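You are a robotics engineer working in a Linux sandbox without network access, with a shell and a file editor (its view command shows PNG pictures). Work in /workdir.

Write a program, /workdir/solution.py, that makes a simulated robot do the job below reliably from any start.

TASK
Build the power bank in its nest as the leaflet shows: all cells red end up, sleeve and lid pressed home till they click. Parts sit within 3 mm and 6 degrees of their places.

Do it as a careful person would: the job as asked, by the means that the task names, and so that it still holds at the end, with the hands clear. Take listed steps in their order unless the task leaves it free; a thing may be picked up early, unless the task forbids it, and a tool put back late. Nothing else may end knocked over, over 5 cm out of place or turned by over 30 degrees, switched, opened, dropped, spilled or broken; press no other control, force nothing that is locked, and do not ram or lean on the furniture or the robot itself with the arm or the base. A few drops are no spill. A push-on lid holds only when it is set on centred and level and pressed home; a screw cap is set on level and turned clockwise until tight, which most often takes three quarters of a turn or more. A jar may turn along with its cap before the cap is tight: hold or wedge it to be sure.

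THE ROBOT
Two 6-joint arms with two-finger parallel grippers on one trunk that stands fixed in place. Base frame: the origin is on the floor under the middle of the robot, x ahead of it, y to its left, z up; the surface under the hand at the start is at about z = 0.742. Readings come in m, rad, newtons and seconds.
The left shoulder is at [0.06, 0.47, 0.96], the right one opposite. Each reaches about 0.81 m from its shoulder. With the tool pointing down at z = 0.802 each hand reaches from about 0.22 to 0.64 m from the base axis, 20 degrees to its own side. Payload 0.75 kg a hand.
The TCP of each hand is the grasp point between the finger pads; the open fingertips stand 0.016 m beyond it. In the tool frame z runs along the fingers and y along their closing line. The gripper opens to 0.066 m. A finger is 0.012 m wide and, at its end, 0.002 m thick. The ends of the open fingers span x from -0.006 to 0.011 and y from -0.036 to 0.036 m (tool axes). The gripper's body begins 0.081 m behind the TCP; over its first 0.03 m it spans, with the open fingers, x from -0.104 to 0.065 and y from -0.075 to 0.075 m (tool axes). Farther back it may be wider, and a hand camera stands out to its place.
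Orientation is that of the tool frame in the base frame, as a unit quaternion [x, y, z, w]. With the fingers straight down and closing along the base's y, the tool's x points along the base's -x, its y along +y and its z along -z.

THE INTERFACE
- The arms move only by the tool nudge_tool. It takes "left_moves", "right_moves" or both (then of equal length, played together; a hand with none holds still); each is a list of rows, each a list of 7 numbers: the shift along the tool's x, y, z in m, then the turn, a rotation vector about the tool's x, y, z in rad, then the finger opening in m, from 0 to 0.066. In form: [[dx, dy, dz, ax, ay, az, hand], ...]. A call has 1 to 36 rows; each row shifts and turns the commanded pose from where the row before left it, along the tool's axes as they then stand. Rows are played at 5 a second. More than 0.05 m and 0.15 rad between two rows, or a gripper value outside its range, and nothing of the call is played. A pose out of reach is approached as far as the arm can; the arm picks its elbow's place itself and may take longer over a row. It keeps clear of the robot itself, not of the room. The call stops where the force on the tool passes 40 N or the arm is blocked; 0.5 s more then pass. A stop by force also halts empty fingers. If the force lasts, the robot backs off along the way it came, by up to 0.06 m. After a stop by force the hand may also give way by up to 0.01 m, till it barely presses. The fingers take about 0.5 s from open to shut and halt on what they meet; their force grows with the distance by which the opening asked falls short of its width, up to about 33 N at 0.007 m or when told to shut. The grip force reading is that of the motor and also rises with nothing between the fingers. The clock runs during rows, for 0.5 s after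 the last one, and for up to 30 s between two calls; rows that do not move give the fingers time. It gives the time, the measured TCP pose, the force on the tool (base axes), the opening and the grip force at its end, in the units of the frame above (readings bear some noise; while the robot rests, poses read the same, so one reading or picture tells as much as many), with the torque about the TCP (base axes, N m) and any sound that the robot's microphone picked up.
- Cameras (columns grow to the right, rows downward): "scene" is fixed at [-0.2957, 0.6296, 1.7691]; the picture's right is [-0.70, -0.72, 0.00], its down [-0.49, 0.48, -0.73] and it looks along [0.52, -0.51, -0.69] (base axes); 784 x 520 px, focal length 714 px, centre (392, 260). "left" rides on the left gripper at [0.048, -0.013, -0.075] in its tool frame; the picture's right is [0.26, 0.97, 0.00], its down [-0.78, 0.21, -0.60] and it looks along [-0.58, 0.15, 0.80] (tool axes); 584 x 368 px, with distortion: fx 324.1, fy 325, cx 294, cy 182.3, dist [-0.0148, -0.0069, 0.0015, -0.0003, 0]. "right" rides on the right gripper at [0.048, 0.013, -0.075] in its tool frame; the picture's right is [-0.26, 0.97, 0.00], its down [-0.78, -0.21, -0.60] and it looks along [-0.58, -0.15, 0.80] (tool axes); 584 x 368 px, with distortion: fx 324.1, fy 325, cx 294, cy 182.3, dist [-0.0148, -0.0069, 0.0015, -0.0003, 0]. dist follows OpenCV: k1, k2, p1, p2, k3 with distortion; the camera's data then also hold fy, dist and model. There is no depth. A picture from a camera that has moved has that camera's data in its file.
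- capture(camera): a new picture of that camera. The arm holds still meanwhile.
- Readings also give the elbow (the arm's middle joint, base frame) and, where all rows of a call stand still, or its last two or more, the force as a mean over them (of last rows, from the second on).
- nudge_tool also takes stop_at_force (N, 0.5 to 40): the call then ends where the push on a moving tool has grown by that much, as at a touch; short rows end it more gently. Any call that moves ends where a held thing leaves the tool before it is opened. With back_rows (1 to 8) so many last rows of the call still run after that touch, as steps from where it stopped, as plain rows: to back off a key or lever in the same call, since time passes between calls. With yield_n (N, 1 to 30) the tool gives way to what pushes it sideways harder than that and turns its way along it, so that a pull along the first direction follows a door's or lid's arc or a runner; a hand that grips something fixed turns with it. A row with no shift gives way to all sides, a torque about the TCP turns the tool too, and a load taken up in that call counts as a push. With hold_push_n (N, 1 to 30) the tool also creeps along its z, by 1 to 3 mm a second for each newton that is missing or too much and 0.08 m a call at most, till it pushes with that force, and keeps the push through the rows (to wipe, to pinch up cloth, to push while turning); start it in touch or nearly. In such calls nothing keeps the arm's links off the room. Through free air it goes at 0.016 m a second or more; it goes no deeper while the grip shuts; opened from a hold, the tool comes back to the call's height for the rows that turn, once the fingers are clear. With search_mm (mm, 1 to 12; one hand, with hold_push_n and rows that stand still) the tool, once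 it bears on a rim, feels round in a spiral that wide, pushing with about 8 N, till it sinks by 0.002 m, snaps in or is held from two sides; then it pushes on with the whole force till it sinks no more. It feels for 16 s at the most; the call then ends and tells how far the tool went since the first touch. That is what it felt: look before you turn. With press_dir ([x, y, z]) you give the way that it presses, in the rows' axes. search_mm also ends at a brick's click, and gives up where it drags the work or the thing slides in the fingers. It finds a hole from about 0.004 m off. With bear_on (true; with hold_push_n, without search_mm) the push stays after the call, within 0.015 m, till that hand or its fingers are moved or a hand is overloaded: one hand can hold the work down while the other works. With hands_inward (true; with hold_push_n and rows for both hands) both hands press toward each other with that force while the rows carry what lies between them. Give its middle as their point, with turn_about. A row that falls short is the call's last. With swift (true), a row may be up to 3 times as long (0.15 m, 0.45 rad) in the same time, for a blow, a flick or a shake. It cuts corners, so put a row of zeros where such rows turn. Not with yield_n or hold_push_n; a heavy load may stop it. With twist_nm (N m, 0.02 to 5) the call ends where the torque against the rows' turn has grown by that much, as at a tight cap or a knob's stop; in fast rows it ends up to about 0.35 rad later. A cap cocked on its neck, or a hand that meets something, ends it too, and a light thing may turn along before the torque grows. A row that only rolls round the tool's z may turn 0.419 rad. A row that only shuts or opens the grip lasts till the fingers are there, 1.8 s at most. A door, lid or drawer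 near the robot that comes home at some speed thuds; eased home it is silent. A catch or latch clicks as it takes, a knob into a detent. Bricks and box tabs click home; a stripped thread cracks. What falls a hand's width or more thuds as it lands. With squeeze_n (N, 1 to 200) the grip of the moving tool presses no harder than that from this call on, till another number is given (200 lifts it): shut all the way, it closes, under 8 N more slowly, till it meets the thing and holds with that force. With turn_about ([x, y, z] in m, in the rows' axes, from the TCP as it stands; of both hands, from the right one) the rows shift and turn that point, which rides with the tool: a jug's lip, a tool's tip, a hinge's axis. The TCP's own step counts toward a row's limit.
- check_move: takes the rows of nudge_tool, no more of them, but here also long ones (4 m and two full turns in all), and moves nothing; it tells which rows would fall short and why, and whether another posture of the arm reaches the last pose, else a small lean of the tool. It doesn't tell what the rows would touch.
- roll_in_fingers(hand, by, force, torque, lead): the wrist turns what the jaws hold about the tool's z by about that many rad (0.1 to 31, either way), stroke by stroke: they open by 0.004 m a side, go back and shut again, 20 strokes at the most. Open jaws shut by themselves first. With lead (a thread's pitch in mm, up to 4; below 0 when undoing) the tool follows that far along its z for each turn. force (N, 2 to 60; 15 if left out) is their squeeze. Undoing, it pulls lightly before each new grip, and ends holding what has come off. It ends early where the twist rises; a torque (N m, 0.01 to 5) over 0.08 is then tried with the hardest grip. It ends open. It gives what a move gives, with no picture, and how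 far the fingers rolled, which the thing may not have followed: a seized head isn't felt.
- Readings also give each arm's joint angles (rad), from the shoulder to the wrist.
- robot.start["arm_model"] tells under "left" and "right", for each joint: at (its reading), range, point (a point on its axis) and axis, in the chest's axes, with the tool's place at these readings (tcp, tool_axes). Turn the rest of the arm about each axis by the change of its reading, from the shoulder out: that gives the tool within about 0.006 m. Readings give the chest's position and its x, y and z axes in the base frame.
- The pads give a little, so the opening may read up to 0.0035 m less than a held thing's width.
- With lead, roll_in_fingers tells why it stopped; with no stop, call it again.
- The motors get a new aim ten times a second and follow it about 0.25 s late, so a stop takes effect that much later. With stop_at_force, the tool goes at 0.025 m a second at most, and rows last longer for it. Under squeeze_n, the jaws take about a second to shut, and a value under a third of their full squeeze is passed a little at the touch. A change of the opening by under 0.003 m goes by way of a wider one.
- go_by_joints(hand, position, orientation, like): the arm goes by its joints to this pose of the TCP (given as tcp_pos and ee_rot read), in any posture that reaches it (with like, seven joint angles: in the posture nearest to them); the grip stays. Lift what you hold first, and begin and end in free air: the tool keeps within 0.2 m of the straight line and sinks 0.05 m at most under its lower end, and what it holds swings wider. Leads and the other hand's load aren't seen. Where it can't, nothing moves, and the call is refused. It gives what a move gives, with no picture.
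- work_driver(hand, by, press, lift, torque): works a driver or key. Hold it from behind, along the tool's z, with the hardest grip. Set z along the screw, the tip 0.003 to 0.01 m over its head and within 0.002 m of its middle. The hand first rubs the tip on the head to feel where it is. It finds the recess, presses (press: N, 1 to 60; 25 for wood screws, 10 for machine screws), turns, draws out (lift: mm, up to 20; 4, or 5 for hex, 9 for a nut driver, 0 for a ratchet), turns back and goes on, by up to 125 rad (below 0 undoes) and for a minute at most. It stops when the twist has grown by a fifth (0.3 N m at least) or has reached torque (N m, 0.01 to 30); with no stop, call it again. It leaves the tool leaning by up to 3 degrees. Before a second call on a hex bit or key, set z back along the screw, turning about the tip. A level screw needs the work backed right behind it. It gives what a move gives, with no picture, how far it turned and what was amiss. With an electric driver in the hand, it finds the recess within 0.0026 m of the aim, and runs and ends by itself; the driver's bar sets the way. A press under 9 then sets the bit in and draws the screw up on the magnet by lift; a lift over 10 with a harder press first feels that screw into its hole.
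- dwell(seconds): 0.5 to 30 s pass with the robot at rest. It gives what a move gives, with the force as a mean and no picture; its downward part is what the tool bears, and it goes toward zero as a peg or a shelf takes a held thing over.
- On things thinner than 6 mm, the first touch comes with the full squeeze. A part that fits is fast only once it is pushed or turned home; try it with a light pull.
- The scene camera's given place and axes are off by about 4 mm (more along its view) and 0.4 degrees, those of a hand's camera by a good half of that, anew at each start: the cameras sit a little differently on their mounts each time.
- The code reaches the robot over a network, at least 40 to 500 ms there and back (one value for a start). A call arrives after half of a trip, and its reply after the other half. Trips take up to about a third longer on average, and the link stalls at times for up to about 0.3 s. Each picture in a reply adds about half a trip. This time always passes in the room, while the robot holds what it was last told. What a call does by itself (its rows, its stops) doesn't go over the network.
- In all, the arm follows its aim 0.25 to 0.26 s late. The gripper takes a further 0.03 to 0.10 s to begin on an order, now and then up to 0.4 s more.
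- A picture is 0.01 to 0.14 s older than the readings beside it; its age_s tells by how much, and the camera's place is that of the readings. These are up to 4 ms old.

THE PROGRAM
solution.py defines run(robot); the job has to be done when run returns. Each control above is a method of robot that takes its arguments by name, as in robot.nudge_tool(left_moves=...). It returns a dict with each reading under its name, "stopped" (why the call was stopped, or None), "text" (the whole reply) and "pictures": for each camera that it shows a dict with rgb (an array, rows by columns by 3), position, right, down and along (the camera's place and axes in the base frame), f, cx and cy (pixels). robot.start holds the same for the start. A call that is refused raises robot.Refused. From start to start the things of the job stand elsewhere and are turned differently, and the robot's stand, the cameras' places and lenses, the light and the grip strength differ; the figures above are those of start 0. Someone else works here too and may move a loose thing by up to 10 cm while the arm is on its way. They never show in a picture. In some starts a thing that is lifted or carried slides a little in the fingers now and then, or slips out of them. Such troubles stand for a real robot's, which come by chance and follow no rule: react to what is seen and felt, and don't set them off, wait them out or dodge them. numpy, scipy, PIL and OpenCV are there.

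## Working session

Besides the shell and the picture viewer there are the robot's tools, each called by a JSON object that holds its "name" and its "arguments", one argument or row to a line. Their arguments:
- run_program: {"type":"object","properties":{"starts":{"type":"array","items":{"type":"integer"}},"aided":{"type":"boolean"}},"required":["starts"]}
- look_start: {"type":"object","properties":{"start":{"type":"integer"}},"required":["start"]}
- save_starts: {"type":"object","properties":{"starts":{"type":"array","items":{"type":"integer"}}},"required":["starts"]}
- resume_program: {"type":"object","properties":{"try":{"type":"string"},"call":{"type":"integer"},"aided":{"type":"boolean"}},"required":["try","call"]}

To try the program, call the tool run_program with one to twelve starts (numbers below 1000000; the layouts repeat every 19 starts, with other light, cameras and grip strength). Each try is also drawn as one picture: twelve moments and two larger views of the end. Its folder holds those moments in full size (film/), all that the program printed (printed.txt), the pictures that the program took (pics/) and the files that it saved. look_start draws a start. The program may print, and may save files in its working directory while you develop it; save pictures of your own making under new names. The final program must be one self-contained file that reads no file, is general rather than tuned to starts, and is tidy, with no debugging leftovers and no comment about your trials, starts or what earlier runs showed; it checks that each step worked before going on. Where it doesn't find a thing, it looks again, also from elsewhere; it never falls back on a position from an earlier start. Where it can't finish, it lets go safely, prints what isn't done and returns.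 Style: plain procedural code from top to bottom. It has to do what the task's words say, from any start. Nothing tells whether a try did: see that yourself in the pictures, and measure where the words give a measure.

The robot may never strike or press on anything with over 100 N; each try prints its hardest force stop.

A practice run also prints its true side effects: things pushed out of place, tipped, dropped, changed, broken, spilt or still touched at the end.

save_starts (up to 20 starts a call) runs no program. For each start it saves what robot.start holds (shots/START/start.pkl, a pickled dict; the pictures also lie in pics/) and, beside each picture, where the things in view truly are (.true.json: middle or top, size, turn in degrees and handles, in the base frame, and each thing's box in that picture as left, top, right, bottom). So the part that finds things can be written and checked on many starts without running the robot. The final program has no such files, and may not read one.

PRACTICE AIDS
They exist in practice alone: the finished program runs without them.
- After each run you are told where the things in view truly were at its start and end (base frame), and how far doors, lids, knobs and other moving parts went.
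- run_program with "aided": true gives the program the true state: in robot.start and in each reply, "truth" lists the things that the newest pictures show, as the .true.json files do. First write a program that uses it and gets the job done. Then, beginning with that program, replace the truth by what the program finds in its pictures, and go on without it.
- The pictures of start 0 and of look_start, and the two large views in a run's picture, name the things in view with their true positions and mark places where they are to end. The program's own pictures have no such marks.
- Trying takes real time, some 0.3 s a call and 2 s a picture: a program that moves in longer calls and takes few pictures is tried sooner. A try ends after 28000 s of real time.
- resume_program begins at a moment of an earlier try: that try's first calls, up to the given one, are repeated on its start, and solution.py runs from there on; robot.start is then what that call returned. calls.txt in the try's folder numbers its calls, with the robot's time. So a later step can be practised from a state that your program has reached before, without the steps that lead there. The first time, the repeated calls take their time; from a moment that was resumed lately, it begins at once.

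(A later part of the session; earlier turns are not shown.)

```bash
cd /workdir; wc -l src/*.py; ls runs | tail -20; cat runs/037_start15/dbg.txt | cut -c1-220 | tail -80
```

```text
    87 src/a_geom.py
   150 src/b_shape.py
   185 src/c_parts.py
    68 src/d_kin.py
   196 src/e_vision.py
   127 src/f_belief.py
   136 src/g_motion.py
    50 src/h_look.py
   137 src/i_room.py
   144 src/j_plan.py
   333 src/l_find.py
   184 src/m_search.py
   245 src/n_handle.py
   314 src/o_main.py
  2356 total
029_start7
029_start8
030_start2
031_start4
032_start6
033_start10
033_start11
033_start12
033_start16
033_start6
033_start9
034_start10
035_start13
035_start14
035_start15
035_start17
035_start3
035_start8
036_start14
037_start15
[865]        1.2 0.3 -5.8 p -4.9 s 2.5  -4.3 -11.5 -3.5
[866]        0.2 0.5 -5.7 p -2.6 s 2.5  -3.7 -5.2 -8.1
[867]        -0.3 0.3 -4.2 p -1.6 s 2.5  -3.3 -3.0 -9.2
[868]        -0.5 0.3 -2.7 p -0.6 s 1.2  2.8 -1.9 -8.2
[869]        -0.6 0.0 -2.6 p 0.5 s 1.1  3.1 -1.3 -5.7
[870]   at 0.7 0.1 2.2 -0.1 0.2 -0.2 lift 0.002 p 1.2
[871]       push 1 0.4 -0.3 2.3 0.1 0.1 -0.4 p 3.3 F 11.8 7.9 10.8 lead 0.5 1.3 -6.7 -10.7 9.8 1.8
[872]       push 1.5 0.2 -0.5 2.3 0.1 -0.1 -0.4 p 4.3 F 12.6 9.0 9.5 lead -0.6 2.3 -4.7 -8.0 9.5 0.8
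[873]       push 2 -0.1 -0.4 2.5 0.2 -0.0 -0.6 p 5.5 F 12.4 9.1 10.8 lead 0.1 2.2 -1.2 -11.5 6.7 -1.1
[874]       push 3.5 -0.2 -0.6 2.4 0.2 -0.1 -0.7 p 8.3 F 9.1 6.1 11.1 lead -0.6 4.3 4.1 -8.8 4.5 -3.5
[875]       push 5 -0.3 -0.6 2.5 0.2 -0.1 -0.9 p 11.5 F 10.3 8.4 13.1 lead -0.2 10.3 1.8 -12.8 8.7 -1.7
[876]       push 7 -0.4 -0.7 2.5 0.2 -0.2 -0.9 p 15.6 F 11.2 8.7 15.3 lead -0.3 14.8 6.0 -14.0 7.8 2.1
[877]       push 9 -0.5 -0.8 2.5 0.2 -0.3 -0.9 p 19.7 F 7.4 6.3 16.6 lead -0.0 19.5 9.7 -16.6 6.8 0.2
[878]       push 12 -0.7 -1.1 2.4 0.2 -0.3 -0.9 p 25.7 F 4.1 3.1 19.8 lead 0.0 27.7 12.5 -19.8 7.9 0.4
[879]       push 15 -0.8 -1.1 2.2 0.2 -0.2 -1.0 p 31.6 F 6.2 4.1 23.3 lead -0.2 34.6 18.0 -22.5 7.9 -1.7
[880]       push 18 -0.9 -1.1 2.1 0.2 -0.2 -1.1 p 37.7 F 0.3 -0.7 25.3 lead -0.2 43.4 20.4 -25.9 10.0 -2.5
[881]       push 20 -1.0 -1.3 2.0 0.2 -0.2 -1.1 p 41.7 F 0.7 1.0 28.5 lead 0.0 48.2 24.1 -27.3 8.3 -1.0
[881] !! Setback: there is no click.
[882]   way lid held aside  right cost 0.7 final True tilt 24 camup True tip -0.8 -0.3 4.2 lift 0 to 410.0 -360.0 742.0 t 0.3
[882] == lid at 500.8 -51.4 865.4 yaw -91 tilt 1 right final True t 1361
[884]   look6r: 
[884]     load 0.75/0.9 True
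[887]   look7r: 
[887]     load 0.86/0.9 True
[887]        0.3 -0.1 -17.2 p -0.8 s 8.0 F -1.9 -5.2 -5.6
[888]        1.0 -0.0 -9.2 p -0.8 s 4.6 F -1.0 -3.9 -7.3
[889]        1.1 0.2 -4.4 p -1.0 s 2.5 F -3.5 -3.5 -10.3
[890]        0.5 0.5 -1.7 p -1.1 s 2.5 F -2.9 -3.3 -12.2
[891]        -0.4 0.3 -0.6 p 0.3 s 2.1 F -2.8 0.4 -12.6
[892]        -0.7 0.3 -0.5 p 2.3 s 2.0 F 2.2 4.5 -11.4
[893]        -0.9 0.3 -0.4 p 4.2 s 1.9 F 3.1 8.5 -9.9
[894]        -1.2 0.2 -0.3 p 6.0 s 1.8 F 3.8 11.9 -7.9
[895]        -1.4 0.2 -0.2 p 7.7 s 0.5 F 3.9 15.0 -6.0
[896]   at 1.7 -0.2 0.2 -0.1 -0.2 -0.0 lift 0.0 p 8.2
[903]   look8r: lid 0.90/1.0/0.6
[903]   way lid  seat  right cost 4.1 final True tilt 24 camup True tip 0.0 0.0 7.5 lift 2 to 503.4 -49.3 831.2 t 0.3
[903] == lid at 412.0 -359.5 748.8 yaw 90 tilt 0 right final True t 1390
[905]   look9r: lid 0.90/1.0/0.1
[908]   look10r: lid 0.89/1.0/0.1
[908]        -0.3 0.5 -20.7 p -1.4 s 8.0 F -3.7 -3.4 -14.8
[909]        0.5 -1.6 -13.2 p -0.9 s 6.6 F 0.6 -1.7 -13.9
[910]        -0.0 -1.8 -7.4 p -0.1 s 3.7 F -4.9 -0.3 -13.1
[911]        -0.9 -1.0 -3.1 p -0.7 s 0.0 F -7.4 -4.7 -7.2
[912]        -1.2 -0.5 -3.0 p -0.8 s 0.0 F -5.7 -6.1 -3.9
[913]        0.2 1.0 -1.9 p -1.9 s 2.4 F -3.9 -9.5 -3.2
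[914]        -0.0 0.6 -1.7 p 0.2 s 2.2 F 2.4 -2.5 -6.0
[918]   look11r: 
[918]     load 0.74/0.9 True
[918]   held 0.5 0.4 -1.3 -0.8 0.2 -0.8 gap 0.0535
[918]   way lid held seat  right cost 3.6 final True tilt 24 camup True tip -0.1 -0.3 6.1 lift 2 to 503.4 -49.3 831.2 t 0.3
[920]   look12r: 
[920]     load 0.69/0.9 True
[923]   look13r: 
[923]     load 0.78/0.9 True
[923]        0.8 1.3 -21.5 p -1.9 s 4.3 F -3.8 -9.0 1.5
[924]        0.3 1.5 -16.9 p -2.3 s 2.5 F 2.5 -5.5 -6.2
[925]        2.4 0.9 -10.5 p -6.1 s -0.0 F 2.0 -6.7 -15.4
[927]     load 0.80/0.9 True
[927]   look14r: lid 0.80/0.9/0.1 nest? 1.00/0.1/0.0
[927]        0.5 -1.5 -10.9 p -5.6 s 0.0 F -3.4 -7.5 -13.3
[928]        0.1 -1.1 -10.1 p -6.4 s 0.0 F -4.3 -12.2 -7.1
[929]        -0.3 -0.8 -10.0 p -6.5 s 2.5 F -4.7 -14.3 -3.3
[930]        -0.2 0.4 -7.7 p -6.2 s 2.5 F -3.8 -13.5 -3.7
[931]        -0.7 -0.2 -7.4 p -4.1 s 2.5 F 1.8 -9.6 -4.5
[932]        -1.2 -0.4 -6.4 p -2.6 s 2.5  2.2 -9.8 0.6
[933]        -0.4 -0.0 -3.7 p -2.8 s 2.2  2.3 -10.1 0.5
[934]   at -0.1 0.1 1.5 -0.5 0.4 -0.3 lift 0.002 p -2.8
[935]       push 1 -0.1 0.1 1.0 -0.4 0.3 -0.5 p 2.8 F 12.0 9.6 9.4 lead -0.4 -1.2 -3.0 -8.5 8.6 -1.9
[936]       push 1.5 -0.1 0.1 1.0 -0.4 0.3 -0.6 p 4.4 F 0.6 1.0 8.0 lead -0.1 -1.1 1.7 -8.9 3.9 -1.2
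[937]       push 2 0.1 0.1 1.2 -0.4 0.3 -0.7 p 5.5 F 1.3 1.9 8.5 lead 0.0 -0.1 3.4 -9.5 3.2 -2.4
[938]       push 3.5 -0.0 -0.2 1.2 -0.4 0.3 -0.8 p 8.5 F 4.5 3.2 10.4 lead 0.1 4.6 3.8 -10.7 3.3 -0.3
[939]    heard snap
[939]       push 5 0.0 -0.4 0.4 -0.5 0.1 -0.8 p 10.7 F 10.5 7.1 12.9 lead -0.9 9.1 1.9 -10.5 9.7 0.8
[940]       push 7 -0.0 -0.4 0.3 -0.5 0.0 -0.8 p 15.5 F 9.1 7.0 15.5 lead -0.3 14.4 6.5 -14.6 6.9 -0.4
[941]       push 9 -0.0 -0.4 0.3 -0.4 0.0 -0.9 p 19.7 F 8.4 7.1 18.0 lead 0.2 19.5 9.5 -17.7 6.6 -1.2
[942]    heard pop
[944]    heard snap
[948]   look15r: nest 1.00/0.2/0.0 lid 0.76/1.0/0.4
[949] !! left []
[949] !! lid lid~ lid <snap> <pop> <snap> | calls 949 views 16 cpu 11
```

```bash
cd /workdir; cat src/n_handle.py
```

```text
# ----------------------------------------------------------------------------
# Handling: picking up, lowering into a place, letting go.
# ----------------------------------------------------------------------------

SQUEEZE = 32
LIGHT_PUSH = 4 * MM
PUSHES, FIRM_PUSH = (1, 1.5, 2, 3.5, 5, 7, 9, 12, 15, 18, 20), 9
FEEL_ROUND = np.array([(0, 0, 0), (0, 0, 0), (1, 0, 0), (-1, 0, 0), (0, 1, 0), (0, -1, 0)]) * 1.2 * MM


def lower(job, arm, miss_of, until, entry=-np.inf, within=0.9 * MM):
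    """Lowers the tool till it is `until` above its goal or is held up, steering by the miss that
    `miss_of` tells. Above the height `entry` it is in free air, and goes no lower till the
    level miss is small enough for the height that is left. Gives the height that it has got to."""
    height, stuck, waits = -miss_of()[2], 0, 0
    for _ in range(80):
        miss = miss_of()
        sunk, height = height + miss[2], -miss[2]
        free = height > entry
        if free and sunk > MM:
            arm.drag = np.clip(bearing(arm), 0, 8 * MM)
        pressed = bearing(arm) - arm.drag
        stuck = stuck + 1 if pressed > 0.6 * LIGHT_PUSH and sunk < 0.4 * MM else 0
        to_go = height - (max(entry, until) if height > entry - 2 * MM else until)
        wait = free and waits < 14 and size(miss[:2]) > within + np.clip(0.2 * (to_go - 3 * MM), 0, 2.5 * MM)
        if stuck > 3 or height < until + 0.5 * MM and not wait:
            break
        sink = min(np.clip(0.5 * to_go, 2.5 * MM, 8 * MM), height - until + 0.5 * MM) * (not wait)
        steer(job, arm, miss, max(min(sink, LIGHT_PUSH * (1 + free) - pressed), -MM), free)
        waits += wait
    return -miss_of()[2]


def come_down_to(job, arm, tool):
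    follow(job, arm, [motor_angles(arm, tool)], stride=15 * MM)


def grips(arm, thing):
    return abs(arm.gap - width_of(thing) + MM) < 3 * MM


def check_table(job, arm, thing, close=False):
    """Makes sure that whatever shows in the picture has stayed where it was. From `close` by, the thing has to show."""
    expected = [(other, other.pose) for other in known(job)]
    view = take_stock(job, arm)
    fit = view.fits.get(thing.name)
    missed = not thing.built and not confirmed(view, thing) and (close or fit and fit.shown > 0.6)
    for other, T in expected:
        gone = other.pose is None or other is thing and missed
        if gone or size(step_between(T, other.pose) / np.repeat([20 * MM, 20 * DEG], 3)) > 1:
            raise Trouble(f"the {other.kind} is not where it was")


def pick_up(job, arm, thing, grip):
    def miss():
        return apply(thing.pose @ grip, TIP) - apply(tool_pose(arm), TIP)

    clear = max(apply(thing.pose, thing.form["corners"])[:, 2].max() - apply(thing.pose @ grip, TIP)[2], 0)
    arm.opening = WIDE_OPEN
    travel(job, arm, raised(thing.pose @ grip, clear + HOVER))
    doubt(job, thing, free_axes(thing, thing.pose, (3, 3, 0.5), 0.3, 3))
    check_table(job, arm, thing)
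    come_down_to(job, arm, raised(thing.pose @ grip, clear + 28 * MM))
    come_down_to(job, arm, raised(thing.pose @ grip, clear + 14 * MM))
    check_table(job, arm, thing, close=True)
    arm.opening = opening_for(thing, 4 * MM)
    by_touch = apply(thing.pose @ grip, TIP)[2] < MAT + 2 * MM and thing.height < 5 * MM
    height = lower(job, arm, miss, *((-3 * MM, 2 * MM) if by_touch else (0,)), within=1.2 * MM)
    for other in [job.named["stand"], *loose_things(job)]:
        if other.pose is not None and other is not thing and size(middle_of(other) - middle_of(thing)) < 0.2:
            doubt(job, other, free_axes(other, other.pose, (1.2, 1.2, 0.1), 0.2, 1))
    if height > (3.5 if by_touch else 2) * MM:
        raise Trouble(f"the fingers do not get round the {thing.kind}")
    set_opening(job, arm, 0, squeeze_n=SQUEEZE)
    if not grips(arm, thing):
        set_opening(job, arm, max(opening_for(thing, 4 * MM), arm.gap + 6 * MM))
        raise Trouble(f"the {thing.kind} is not in the fingers")
    take_hold(job, arm, thing)
    rise(job, arm, HOVER)
    get_clear(job, arm)
    check_load(job, arm, thing)


def take_hold(job, arm, thing):
    """The jaws centre the thing and square it to their closing line; the rest stays as it was seen."""
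    middle = pose(UP * thing.height / 2)
    held = inv(tool_pose(arm)) @ thing.pose @ middle
    axis = held[:3, 2 if thing.folds == ROUND or on_its_side(thing) else 1]
    held = moved(held, np.r_[0, -held[1, 3], 0, np.cross(axis, unit(axis * ((1, 0, 1) if thing.folds == ROUND else (0, 1, 0))))])
    held, thing.lay = held @ inv(middle), is_lying(thing)
    believe(job, thing, held, spread_of((0, 0.3, 0), (0.4, 0, 0.4)) + slide_in_jaws(held, 1, 1.5), arm)


def slide_in_jaws(held, shift, angle):
    """The covariance of a slide along the pads, and of a swing about the line between them."""
    X = carried_to(TIP, held[:3, 3])
    return X @ spread_of((shift, 0.05, shift), (0.05, angle, 0.05)) @ X.T


def allow_for_swing(job, view, thing):
    """Starts a held thing's estimate anew if the picture shows it clearly slid or swung in the fingers."""
    def fit_at(swing, shift, angle):
        held = pose(TIP, about_y(swing * DEG)) @ pose(-TIP) @ thing.pose
        spread = axes @ slide_in_jaws(held, shift, angle) @ axes.T + spread_of(0.4, 0.4)
        return locate(view, thing.form, tool @ held, spread, blinds, 2)

    tool, blinds = tool_pose(view.arm), blinds_for(job, view, thing)
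    axes = np.kron(np.eye(2), tool[:3, :3])
    steady = fit_at(0, 0.8, 1.5)
    swung = max(filter(None, (fit_at(swing, 2.5, 2.5) for swing in (0, -5, 5, -10, 10, -16, 16))),
                key=lambda fit: fit.evidence, default=None)
    if swung and swung.support > thing.fair and (not steady or swung.evidence > steady.evidence + 12):
        held = inv(tool) @ swung.pose
        believe(job, thing, held, spread_of(0.3, 0.4) + slide_in_jaws(held, 1, 1.5), view.arm)


def check_load(job, arm, thing, others=()):
    """Sees how the thing now sits in the fingers; tells whether the picture showed that."""
    if not grips(arm, thing):
        raise Trouble(f"the {thing.kind} is no longer in the fingers")
    for shift, angle, leeway in ((0.5, 1, 0), (2, 3, 0.12)):
        view = look(job, arm, others)
        allow_for_swing(job, view, thing)
        doubt(job, thing, slide_in_jaws(thing.pose, shift, angle))
        fit = track(job, view, thing, blinds_for(job, view, thing), leeway)
        if fit and fit.counts:
            return True
    return False


def landmarks(job, place):
    nest = job.named["nest"]
    return [nest] + [place.base] * (place.base is not nest) if place.base else []


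def miss_of_place(thing, place):
    return pose_at(place)[:3, 3] - pose_of(thing)[:3, 3]


def put_down(job, arm, thing, place, spin):
    """Lowers the held thing into a place. Where it meets the rim, it is lifted and tried a little aside."""
    def tool_goal():
        return pose_at(place) @ spin @ inv(thing.pose)

    def miss():
        return miss_of_place(thing, place) + aside

    around, seated = landmarks(job, place), place.lift + (2 if place.base else 6) * MM
    for base in around[1:]:
        doubt(job, base, spread_of((0.3, 0.3, 0.1), (0.1, 0.1, 0.3)))
    travel(job, arm, raised(tool_goal(), place.entry + HOVER))
    check_load(job, arm, thing, around)
    come_down_to(job, arm, raised(tool_goal(), place.entry + 30 * MM))
    for aside in FEEL_ROUND:
        come_down_to(job, arm, raised(tool_goal(), place.entry + 17 * MM))
        if not check_load(job, arm, thing, around) and place.base:
            raise Trouble(f"the {thing.kind} does not show in the fingers")
        if place.base:
            lower(job, arm, miss, max(place.entry + 6 * MM, place.lift + 3 * MM), within=1.5 * MM)
            look(job, arm, [thing, *around])
        height = lower(job, arm, miss, place.lift or -MM, place.entry, 0.9 * MM if place.base else 5 * MM)
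        if place.lift > place.entry:
            look(job, arm, [thing, *around])
            height = lower(job, arm, miss, place.lift, place.entry, 0.4 * MM)
        if height < max(seated, place.entry - 4 * MM):
            return
        seated = min(seated, height - 0.8 * MM)
        rise(job, arm, 28 * MM)
    raise Trouble(f"the {thing.kind} does not go into its place")


def press_home(job, arm, clicks):
    """Pushes firmly, and harder still while there have been only `clicks` clicks or a catch has popped open."""
    for force in PUSHES:
        bear_down(job, arm, force)
        if force >= FIRM_PUSH and job.clicks > clicks and not job.popped:
            break
    job.popped = False
    if job.clicks == clicks:
        raise Trouble("there is no click")


def let_go(job, arm, thing, place):
    """Eases the grip, then opens as wide as there is room, with the arm slack so that it does not spring aside."""
    if not place.lift or thing.built:
        slacken(job, arm)
    tool, cloud = tool_pose(arm), cloud_of(known(job))
    openings = [opening_for(thing, margin * MM) for margin in (8 if place.base else 30, 6, 4.5, 3.2, 1.5)]
    rooms = [distance_to(jaws_shape(round(opening / MM)), tool, cloud, 2 * MM) for opening in openings]
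    spread = free_axes(thing, pose_at(place), 2.5, 3, 2)
    if place.base:
        believe_on(job, thing, place.base, place.offset, spread)
    else:
        believe(job, thing, raised(pose_of(thing), place.offset[2, 3] - pose_of(thing)[2, 3]), spread)
    send(job, arm, np.zeros((2, 6)), squeeze_n=3)
    set_opening(job, arm, openings[-1])
    opening = openings[np.argmax(np.array(rooms) >= min(1.5 * MM, rooms[-1]))]
    if opening > arm.opening + 3 * MM:
        set_opening(job, arm, opening)
    rise(job, arm, HOVER)
    set_opening(job, arm, WIDE_OPEN)


def touch(job, thing, top):
    """Sets the shut fingertips lightly on the point `top` of a thing; gives the arm."""
    turns = [about_z(heading * DEG) @ about_y(np.pi - slant * DEG)
             for heading in range(0, 360, 20) for slant in range(-30, 31, 15)]
    tools = np.array([pose(apply(thing.pose, top) - R @ TIP, R) for R in turns])
    cloud = cloud_of(other for other in known(job) if other is not thing)
    options = [(cost + crowding(arm, thing, thing.pose, raised(tool, 3 * MM), 0, cloud), arm, tool)
               for arm in job.arms.values()
               for cost, tool in zip(posture_cost(arm, tools) + posture_cost(arm, raised(tools, HOVER)), tools)
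               if np.isfinite(cost)]
    cost, arm, tool = min(options, key=lambda option: option[0], default=(np.inf, None, None))
    if not np.isfinite(cost):
        raise Trouble(f"the fingers cannot get at the {thing.kind}")
    arm.opening = WIDE_OPEN
    travel(job, arm, raised(tool, HOVER))
    check_table(job, arm, thing)
    arm.opening = 0
    come_down_to(job, arm, raised(pose(apply(thing.pose, top) - tool[:3, :3] @ TIP, tool[:3, :3]), 18 * MM))
    lower(job, arm, lambda: apply(thing.pose, top) - apply(tool_pose(arm), TIP), -12 * MM, np.inf)
    return arm


def lift_off(job, arm):
    slacken(job, arm)
    rise(job, arm, HOVER)
    set_opening(job, arm, WIDE_OPEN)


def slide(job, thing, shift):
    """Drags a thing a little way with the fingertips; gives the arm."""
    points = apply(thing.pose, thing.cloud) - middle_of(thing)
    arm = touch(job, thing, thing.cloud[np.argmax(points[:, 2] - np.linalg.norm(points[:, :2], axis=1))])
    shift_aim(job, arm, shift, stride=3 * MM)
    lift_off(job, arm)
    return arm


def press_again(job, lid):
    """Presses on the lid between its openings, so that a catch that has popped open takes again."""
    arm = touch(job, lid, np.array([0, 6 * MM, lid.height]))
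    press_home(job, arm, job.clicks)
    lift_off(job, arm)
```

```bash
cd /workdir; cat src/o_main.py
```

```text
# ----------------------------------------------------------------------------
# The job.
# ----------------------------------------------------------------------------

ORDER = ("cap", "green", "cage", *["cell"] * 6, "blue", "red", "button", "sleeve", "lid")
LATCHING = ("sleeve", "lid")
MOST_LEGS = 24
TIP_OVERS = ((0.55, 2), (0.72, 2), (0.72, 15), (0.82, 28), (0.85, 42))  # share of the steepest lean, and drop in mm
SEATS = {  # what a part sits on and where; over that, the heights of the first touch and of letting go; in mm
    "cap": ("nest", (0, 0, 0.2), 3.5, (0,)),
    "green": ("cap", (0, 0, 7.8), 5.2, (6.5, 8, 9.5, 11, 13)),
    "cage": ("cap", (0, 0, 9.4), 3.6, (0,)),
    "cell": ("cage", (0, 0, 0.9), 35, (10, 14, 18, 22, 26)),
    "blue": ("cage", (0, 0, 67.4), 13, (0,)),
    "red": ("cage", (0, 0, 74.1), 5.4, (0,)),
    "button": ("red", (*SWITCH, 3.65), 3.7, (0,)),
    "sleeve": ("cap", (0, 0, 7), 85, (2,)),
    "lid": ("sleeve", (0, 0, 75.4), 7, (2,)),
}


def begin(robot):
    """The records of both arms and of all things. Each camera's mount is trued up on its own fingers."""
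    names = [name for kind in KINDS for name in ([f"cell {k + 1}" for k in range(6)] if kind == "cell" else [kind])]
    job = Record(robot=robot, arms={}, things=[], clicks=0, popped=False, setbacks=0, faced=[], hints=[], followed=[],
                 dice=np.random.default_rng(0),
                 spread=block_diag(ARM_SPREAD, ARM_SPREAD, np.zeros((6 * len(names) + 6,) * 2)),
                 mat=np.zeros(GROUND.shape[:2], bool), unseen=np.ones(GROUND.shape[:2]))
    for k, name in enumerate(names + ["leaflet"]):
        sort = name.split()[0]
        job.things.append(Record(name=name, kind=sort, pose=None, holder=None, built=False, fallen=False, slot=48 + 6 * k,
                                 **vars(KINDS.get(sort) or kind(leaflet_shape(), "pale"))))
    job.named = {thing.name: thing for thing in job.things}
    for k, hand in enumerate(HANDS):
        joints = joints_read(robot.start, hand)
        mount = inv(tool_at(hand, joints)) @ view_of(robot.start["pictures"][hand]).stated
        job.arms[hand] = Record(hand=hand, slot=24 * k, joints=joints, zeros=np.zeros(6), mount=mount,
                                stated_mount=mount, base=np.eye(4), wobble=np.zeros(6), aim=joints,
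                                aim_known=False, opening=WIDE_OPEN, gap=robot.start[hand + "_opening"],
                                fence=WORK_AREA[1, 0], sticks=False, drag=0)
    for arm in job.arms.values():
        view = take_view(job, arm)
        track(job, view, Record(form=view.jaws, pose=np.eye(4), holder=arm, slot=None, fair=0.6, good=0.6), [])
        arm.tint = finger_tint(view)
    return job


def seats_for(job, sort):
    base, (x, y, z), entry, lifts = SEATS[sort]
    offsets = [pose(np.array([*xy, z]) * MM) for xy in (POCKETS if sort == "cell" else [(x, y)])]
    taken = [thing.pose[:3, 3] for thing in job.things if thing.built and thing.kind == sort]
    return [site(job.named[base], offset, entry * MM, lift * MM, lift / 8) for offset in offsets for lift in lifts
            if all(size((job.named[base].pose @ offset)[:3, 3] - other) > 10 * MM for other in taken)]


def seat_under(job, thing):
    """The free seat that a part is in or right over, if there is one."""
    seats = seats_for(job, thing.kind) if job.named[SEATS[thing.kind][0]].pose is not None else []
    return min((place for place in seats if size(miss_of_place(thing, place)[:2]) < 12 * MM),
               key=lambda place: size(miss_of_place(thing, place)[:2]), default=None)


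def room_on_mat(job, thing, points):
    """How far points are from the edge of the bare mat, and from all things but this one."""
    def indices(points):
        return np.moveaxis(points[..., :2] - GROUND[0, 0, :2], -1, 0) / PITCH

    free = np.uint8(job.mat)
    taken = np.round(indices(cloud_of(other for other in known(job) if other is not thing))).astype(int)
    free[tuple(np.clip(taken.T, 0, np.array(free.shape) - 1).T)] = 0
    room = cv2.distanceTransform(np.pad(free, 1), cv2.DIST_L2, 5)[1:-1, 1:-1] * PITCH
    return map_coordinates(room, indices(points), order=1)


def spots_for(job, thing, R=np.eye(3), count=12, drop=0.0, cost=0.0):
    """Places on the bare mat, away from the nest, where a thing that is turned by R can be set down or dropped."""
    stance = resting(thing.form, R)
    half = np.abs(apply(stance, thing.form["corners"]))[:, :2].max(axis=0)
    if drop:
        half = np.maximum(half, thing.form["high"][:2]) + 4 * MM + 0.2 * drop
    footprint = np.array(list(itertools.product(*np.linspace(-half, half, 5).T, [0])))
    points, yaws = GROUND[job.mat], np.arange(0, 360 / (thing.folds if R[2, 2] == 1 else 1), 30) * DEG
    spots = np.c_[np.repeat(points[:, :2], len(yaws), axis=0), np.tile(yaws, len(points))]
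    room = room_on_mat(job, thing, laid_out(spots, footprint)).min(axis=1).reshape(-1, len(yaws))
    away = np.linalg.norm(points - job.named["nest"].pose[:3, 3], axis=1, keepdims=True) - size(half)
    costs = 3 * np.maximum(1 - room / (45 * MM), 0) + 3 * np.maximum(1 - away / 0.14, 0)
    scores = (room > 14 * MM) * (away > 70 * MM) * (away < 0.39) / (1 + costs + 5 * np.abs(points[:, 1:2]))
    return [site(None, level(points[k], yaws[i]) @ stance, drop, drop, cost + costs[k, i])
            for k in best_apart(points * (1, 1, 0), scores.mean(axis=1), 45 * MM, count) for i in np.flatnonzero(scores[k])]


def tip_overs(job, thing):
    """Places where a part that has fallen over is let go leaning, so that it falls upright."""
    axis, half = ((1, 0, 0), thing.width / 2) if on_its_side(thing) else ((0, 1, 0), thing.form["high"][0])
    steepest = np.array(axis) * np.arctan2(half, thing.height / 2)
    return [place for rank, (share, drop) in enumerate(TIP_OVERS) for side in (SIDES if thing.folds == 1 else (1,))
            for place in spots_for(job, thing, turn(side * share * steepest), 4, drop * MM, 2 + 2 * rank)]


def on_nest(job, thing):
    local = apply(inv(job.named["nest"].pose) @ pose_of(thing), thing.cloud)
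    return (np.abs(local[:, :2]) < (52 * MM, 45 * MM)).all(axis=1).any()


def way_for(job, thing, to_seat, obstacles=None):
    """The next leg toward a thing's seat, or else toward a spot where it stands upright and out of the way."""
    upright, lying = spots_for(job, thing), []
    if is_lying(thing) and thing.kind == "cell":
        lying = spots_for(job, thing, LYING[:3, :3])
    elif is_lying(thing):
        to_seat, upright = False, upright + tip_overs(job, thing)
        angles = (90, -90) if thing.height > 5 * MM else (180,)
        lying = [place for angle in angles for place in spots_for(job, thing, about_y(angle * DEG), 6)]
    goals, spots = (seats_for(job, thing.kind), upright + lying) if to_seat else (upright, lying)
    if width_of(thing) > WIDE_OPEN - 6 * MM:
        return None
    rolls = (0,) if thing.holder or thing.folds == ROUND or is_lying(thing) else (0, 4 * DEG, 8 * DEG)
    best = None
    for roll in rolls if goals else ():
        if not best or best.cost > RELAY_COST * (1 + roll / (4 * DEG)):
            best = cheapest([best, plan(job, thing, goals, spots, obstacles or known(job), roll)])
    return best and Record(**vars(best), thing=thing, to_seat=to_seat)


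def hindrance(job, leg):
    """The loose thing that is most in the way of the hand on this leg."""
    def room(other):
        jaws, cloud = jaws_shape(round(opening_for(leg.thing, 4 * MM) / MM)), cloud_of([other])
        return min(distance_to(form, T, cloud) for form in (HAND, jaws) for T in (leg.thing.pose @ leg.grip, leg.tool))

    return min((other for other in loose_things(job) if other is not leg.thing), key=room, default=None)


def cheapest(legs):
    return min(filter(None, legs), key=lambda leg: leg.cost, default=None)


def next_leg(job, sort):
    """What to move next so that a thing of this sort gets built in."""
    for thing in known(job):
        if thing.holder:
            to_seat = thing.kind == sort and job.setbacks % 2 == 0
            return way_for(job, thing, to_seat) or way_for(job, thing, False)
    loose = loose_things(job)
    astray = [thing for thing in loose if is_lying(thing) or on_nest(job, thing)]
    leg = cheapest(way_for(job, thing, thing.kind == sort) for thing in astray)
    if leg:
        return leg
    wanted = [thing for thing in loose if thing.kind == sort]
    leg = cheapest(way_for(job, thing, True) for thing in wanted)
    if not leg or leg.cost > 2 * RELAY_COST:
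        fixed = [thing for thing in known(job) if thing.built or not thing.width]
        free = cheapest(way_for(job, thing, True, fixed) for thing in wanted)
        if free and (not leg or leg.cost > free.cost + RELAY_COST):
            return way_for(job, hindrance(job, free), False) or leg
    return leg


def sits_in(thing, T, place):
    """Whether a thing at T is down in its seat."""
    local = inv(pose_at(place)) @ T
    height, tilt = (5 * MM, 6 * DEG) if thing.kind == "cell" else (2 * MM, (7 if thing.folds == ROUND else 2.5) * DEG)
    middle = apply(local, thing.form["middle"]) - thing.form["middle"]
    return size(middle[:2]) < 2.5 * MM and middle[2] < height and tilt_of(local) < tilt


def inspect(job, arm, thing, place):
    """Makes sure that a thing sits in its seat: it has to fit the picture there about as well as
    anywhere near. If in doubt, it is looked at from a second and a third side."""
    snug = free_axes(thing, pose_at(place), (0.6, 0.6, 0.3), 0.3, 0.8)
    for _ in range(3):
        view = look(job, arm, [*landmarks(job, place), thing])
        blinds, free_fit = blinds_for(job, view, thing), view.fits[thing.name]
        if thing.kind == "cell" and confirmed(view, thing) and red_end_seen(view, thing.pose, blinds) == False:
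            turn_ends(job, thing)
            raise Trouble("the cell is the wrong way up")
        fits = (free_fit, locate(view, thing.form, pose_at(place), 2 * snug, blinds))
        if thing.built or confirmed(view, thing) and any(
                fit.support > free_fit.support - 0.04 and sits_in(thing, fit.pose, place) for fit in filter(None, fits)):
            believe_on(job, thing, place.base, place.offset, snug)
            track(job, view, thing, blinds)
            thing.built = True
            return
        doubt(job, thing, free_axes(thing, thing.pose, 1.5, 2, 2))
        arm = face(job, middle_of(thing) + thing.form["middle"][2] * UP, 0.17 + thing.form["radius"], thing) or arm
    raise Trouble(f"the {thing.kind} does not sit in its place")


def carry(job, leg):
    thing, arm = leg.thing, leg.arm
    if not thing.holder:
        pick_up(job, arm, thing, leg.grip)
        leg = way_for(job, thing, leg.to_seat) or leg
    latches, clicks = leg.place.base and thing.kind in LATCHING, job.clicks
    try:
        put_down(job, arm, thing, leg.place, leg.spin)
        if latches:
            press_home(job, arm, clicks)
    except Trouble:
        if not (latches and job.clicks > clicks and seat_under(job, thing) and grips(arm, thing)):
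            raise
    thing.built = bool(latches)
    let_go(job, arm, thing, leg.place)
    if leg.place.base:
        inspect(job, arm, thing, leg.place)
    elif leg.place.lift:
        lose(job, thing)
    elif not confirmed(take_stock(job, arm), thing):
        raise Trouble(f"the {thing.kind} does not stand where it was put")


def settle(job, sort, clicked):
    """Sees to a part that has come to lie in its seat, or has caught on its rim; tells whether there is one."""
    for thing in loose_things(job):
        place = thing.kind == sort and not is_lying(thing) and seat_under(job, thing)
        if place and sits_in(thing, thing.pose, place) and (clicked or sort not in LATCHING):
            arm = face(job, middle_of(thing) + thing.form["middle"][2] * UP, 0.17 + thing.form["radius"], thing)
        elif place and sort == "green":
            way = miss_of_place(thing, place) + 15 * MM * thing.pose[:3, 2]
            arm = slide(job, thing, unit(way * (1, 1, 0)) * (size(miss_of_place(thing, place)[:2]) + 5 * MM))
            doubt(job, place.base, spread_of((1, 1, 0.1), (0.1, 0.1, 1)))
            believe_on(job, thing, place.base, place.offset, spread_of(2.5, (3, 3, 2)))
        else:
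            continue
        if arm:
            inspect(job, arm, thing, place)
            return True
    return False


def work_loose(job, sort):
    """Where no way is found for a part, it is first looked at anew, and then drawn away from what is next to it."""
    for thing in [thing for thing in loose_things(job) if thing.kind == sort][:1]:
        if job.setbacks % 2:
            others = cloud_of(other for other in known(job) if other is not thing)
            away = middle_of(thing) - others[np.linalg.norm(others - middle_of(thing), axis=1).argmin()]
            slide(job, thing, about_z(job.dice.normal(0, 0.1 * job.setbacks)) @ unit(away * (1, 1, 0)) * 40 * MM)
            thing.fallen = True
            lose(job, thing)
        else:
            unsettle(job, thing)


def get_ready(job):
    """Notices a thing that has left the fingers, and takes the hands out from among the things."""
    for arm in job.arms.values():
        thing = load_of(job, arm)
        if thing and not grips(arm, thing):
            thing.fallen, place = True, seat_under(job, thing)
            if place:
                believe_on(job, thing, place.base, raised(place.offset, 3 * MM), free_axes(thing, pose_at(place), 2, 3, 2))
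                unsettle(job, thing)
            else:
                lose(job, thing)
        get_clear(job, arm)


def build_in(job, sort):
    """Gets one more thing of this sort into its seat; tells whether that worked."""
    done, clicks, stuck, job.setbacks = sum(thing.built for thing in job.things), job.clicks, 0, 0
    for _ in range(MOST_LEGS):
        leg = None
        try:
            get_ready(job)
            at_hand = any(thing.kind == sort and not thing.built for thing in known(job))
            search(job, 8 if at_hand and job.named["nest"].pose is not None else 30)
            if job.named["nest"].pose is None:
                return False
            if job.setbacks % 4 == 3 or not settle(job, sort, job.clicks > clicks):
                leg = next_leg(job, sort)
                stuck = 0 if leg else stuck + 1
                if not leg:
                    work_loose(job, sort)
                    raise Trouble(f"no way is found to take the {sort} to its place")
                carry(job, leg)
        except Trouble as trouble:
            print(f"Setback: {trouble}.")
            job.setbacks += 1
            for thing in loose_things(job):
                if thing is leg.thing if leg else thing.kind == sort and seat_under(job, thing):
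                    unsettle(job, thing)
        if sum(thing.built for thing in job.things) > done:
            return True
        if stuck > 5:
            break
    return False


def finish(job):
    """Sets down whatever is still held, and takes both hands away."""
    for arm in job.arms.values():
        for _ in range(3):
            with contextlib.suppress(Trouble):
                get_ready(job)
                leg = load_of(job, arm) and way_for(job, load_of(job, arm), False)
                if leg:
                    carry(job, leg)
                park(job, arm)


def run(robot):
    job = begin(robot)
    survey(job)
    search(job)
    left = list(ORDER)
    while left and build_in(job, left[0]):
        left.pop(0)
    if job.popped and not left:
        try:
            press_again(job, job.named["lid"])
        except Trouble:
            left = ["pressing home a catch that popped open"]
    finish(job)
    print(f"Not done: {', '.join(left)}." if left else "The power bank is built; sleeve and lid have clicked.")
```

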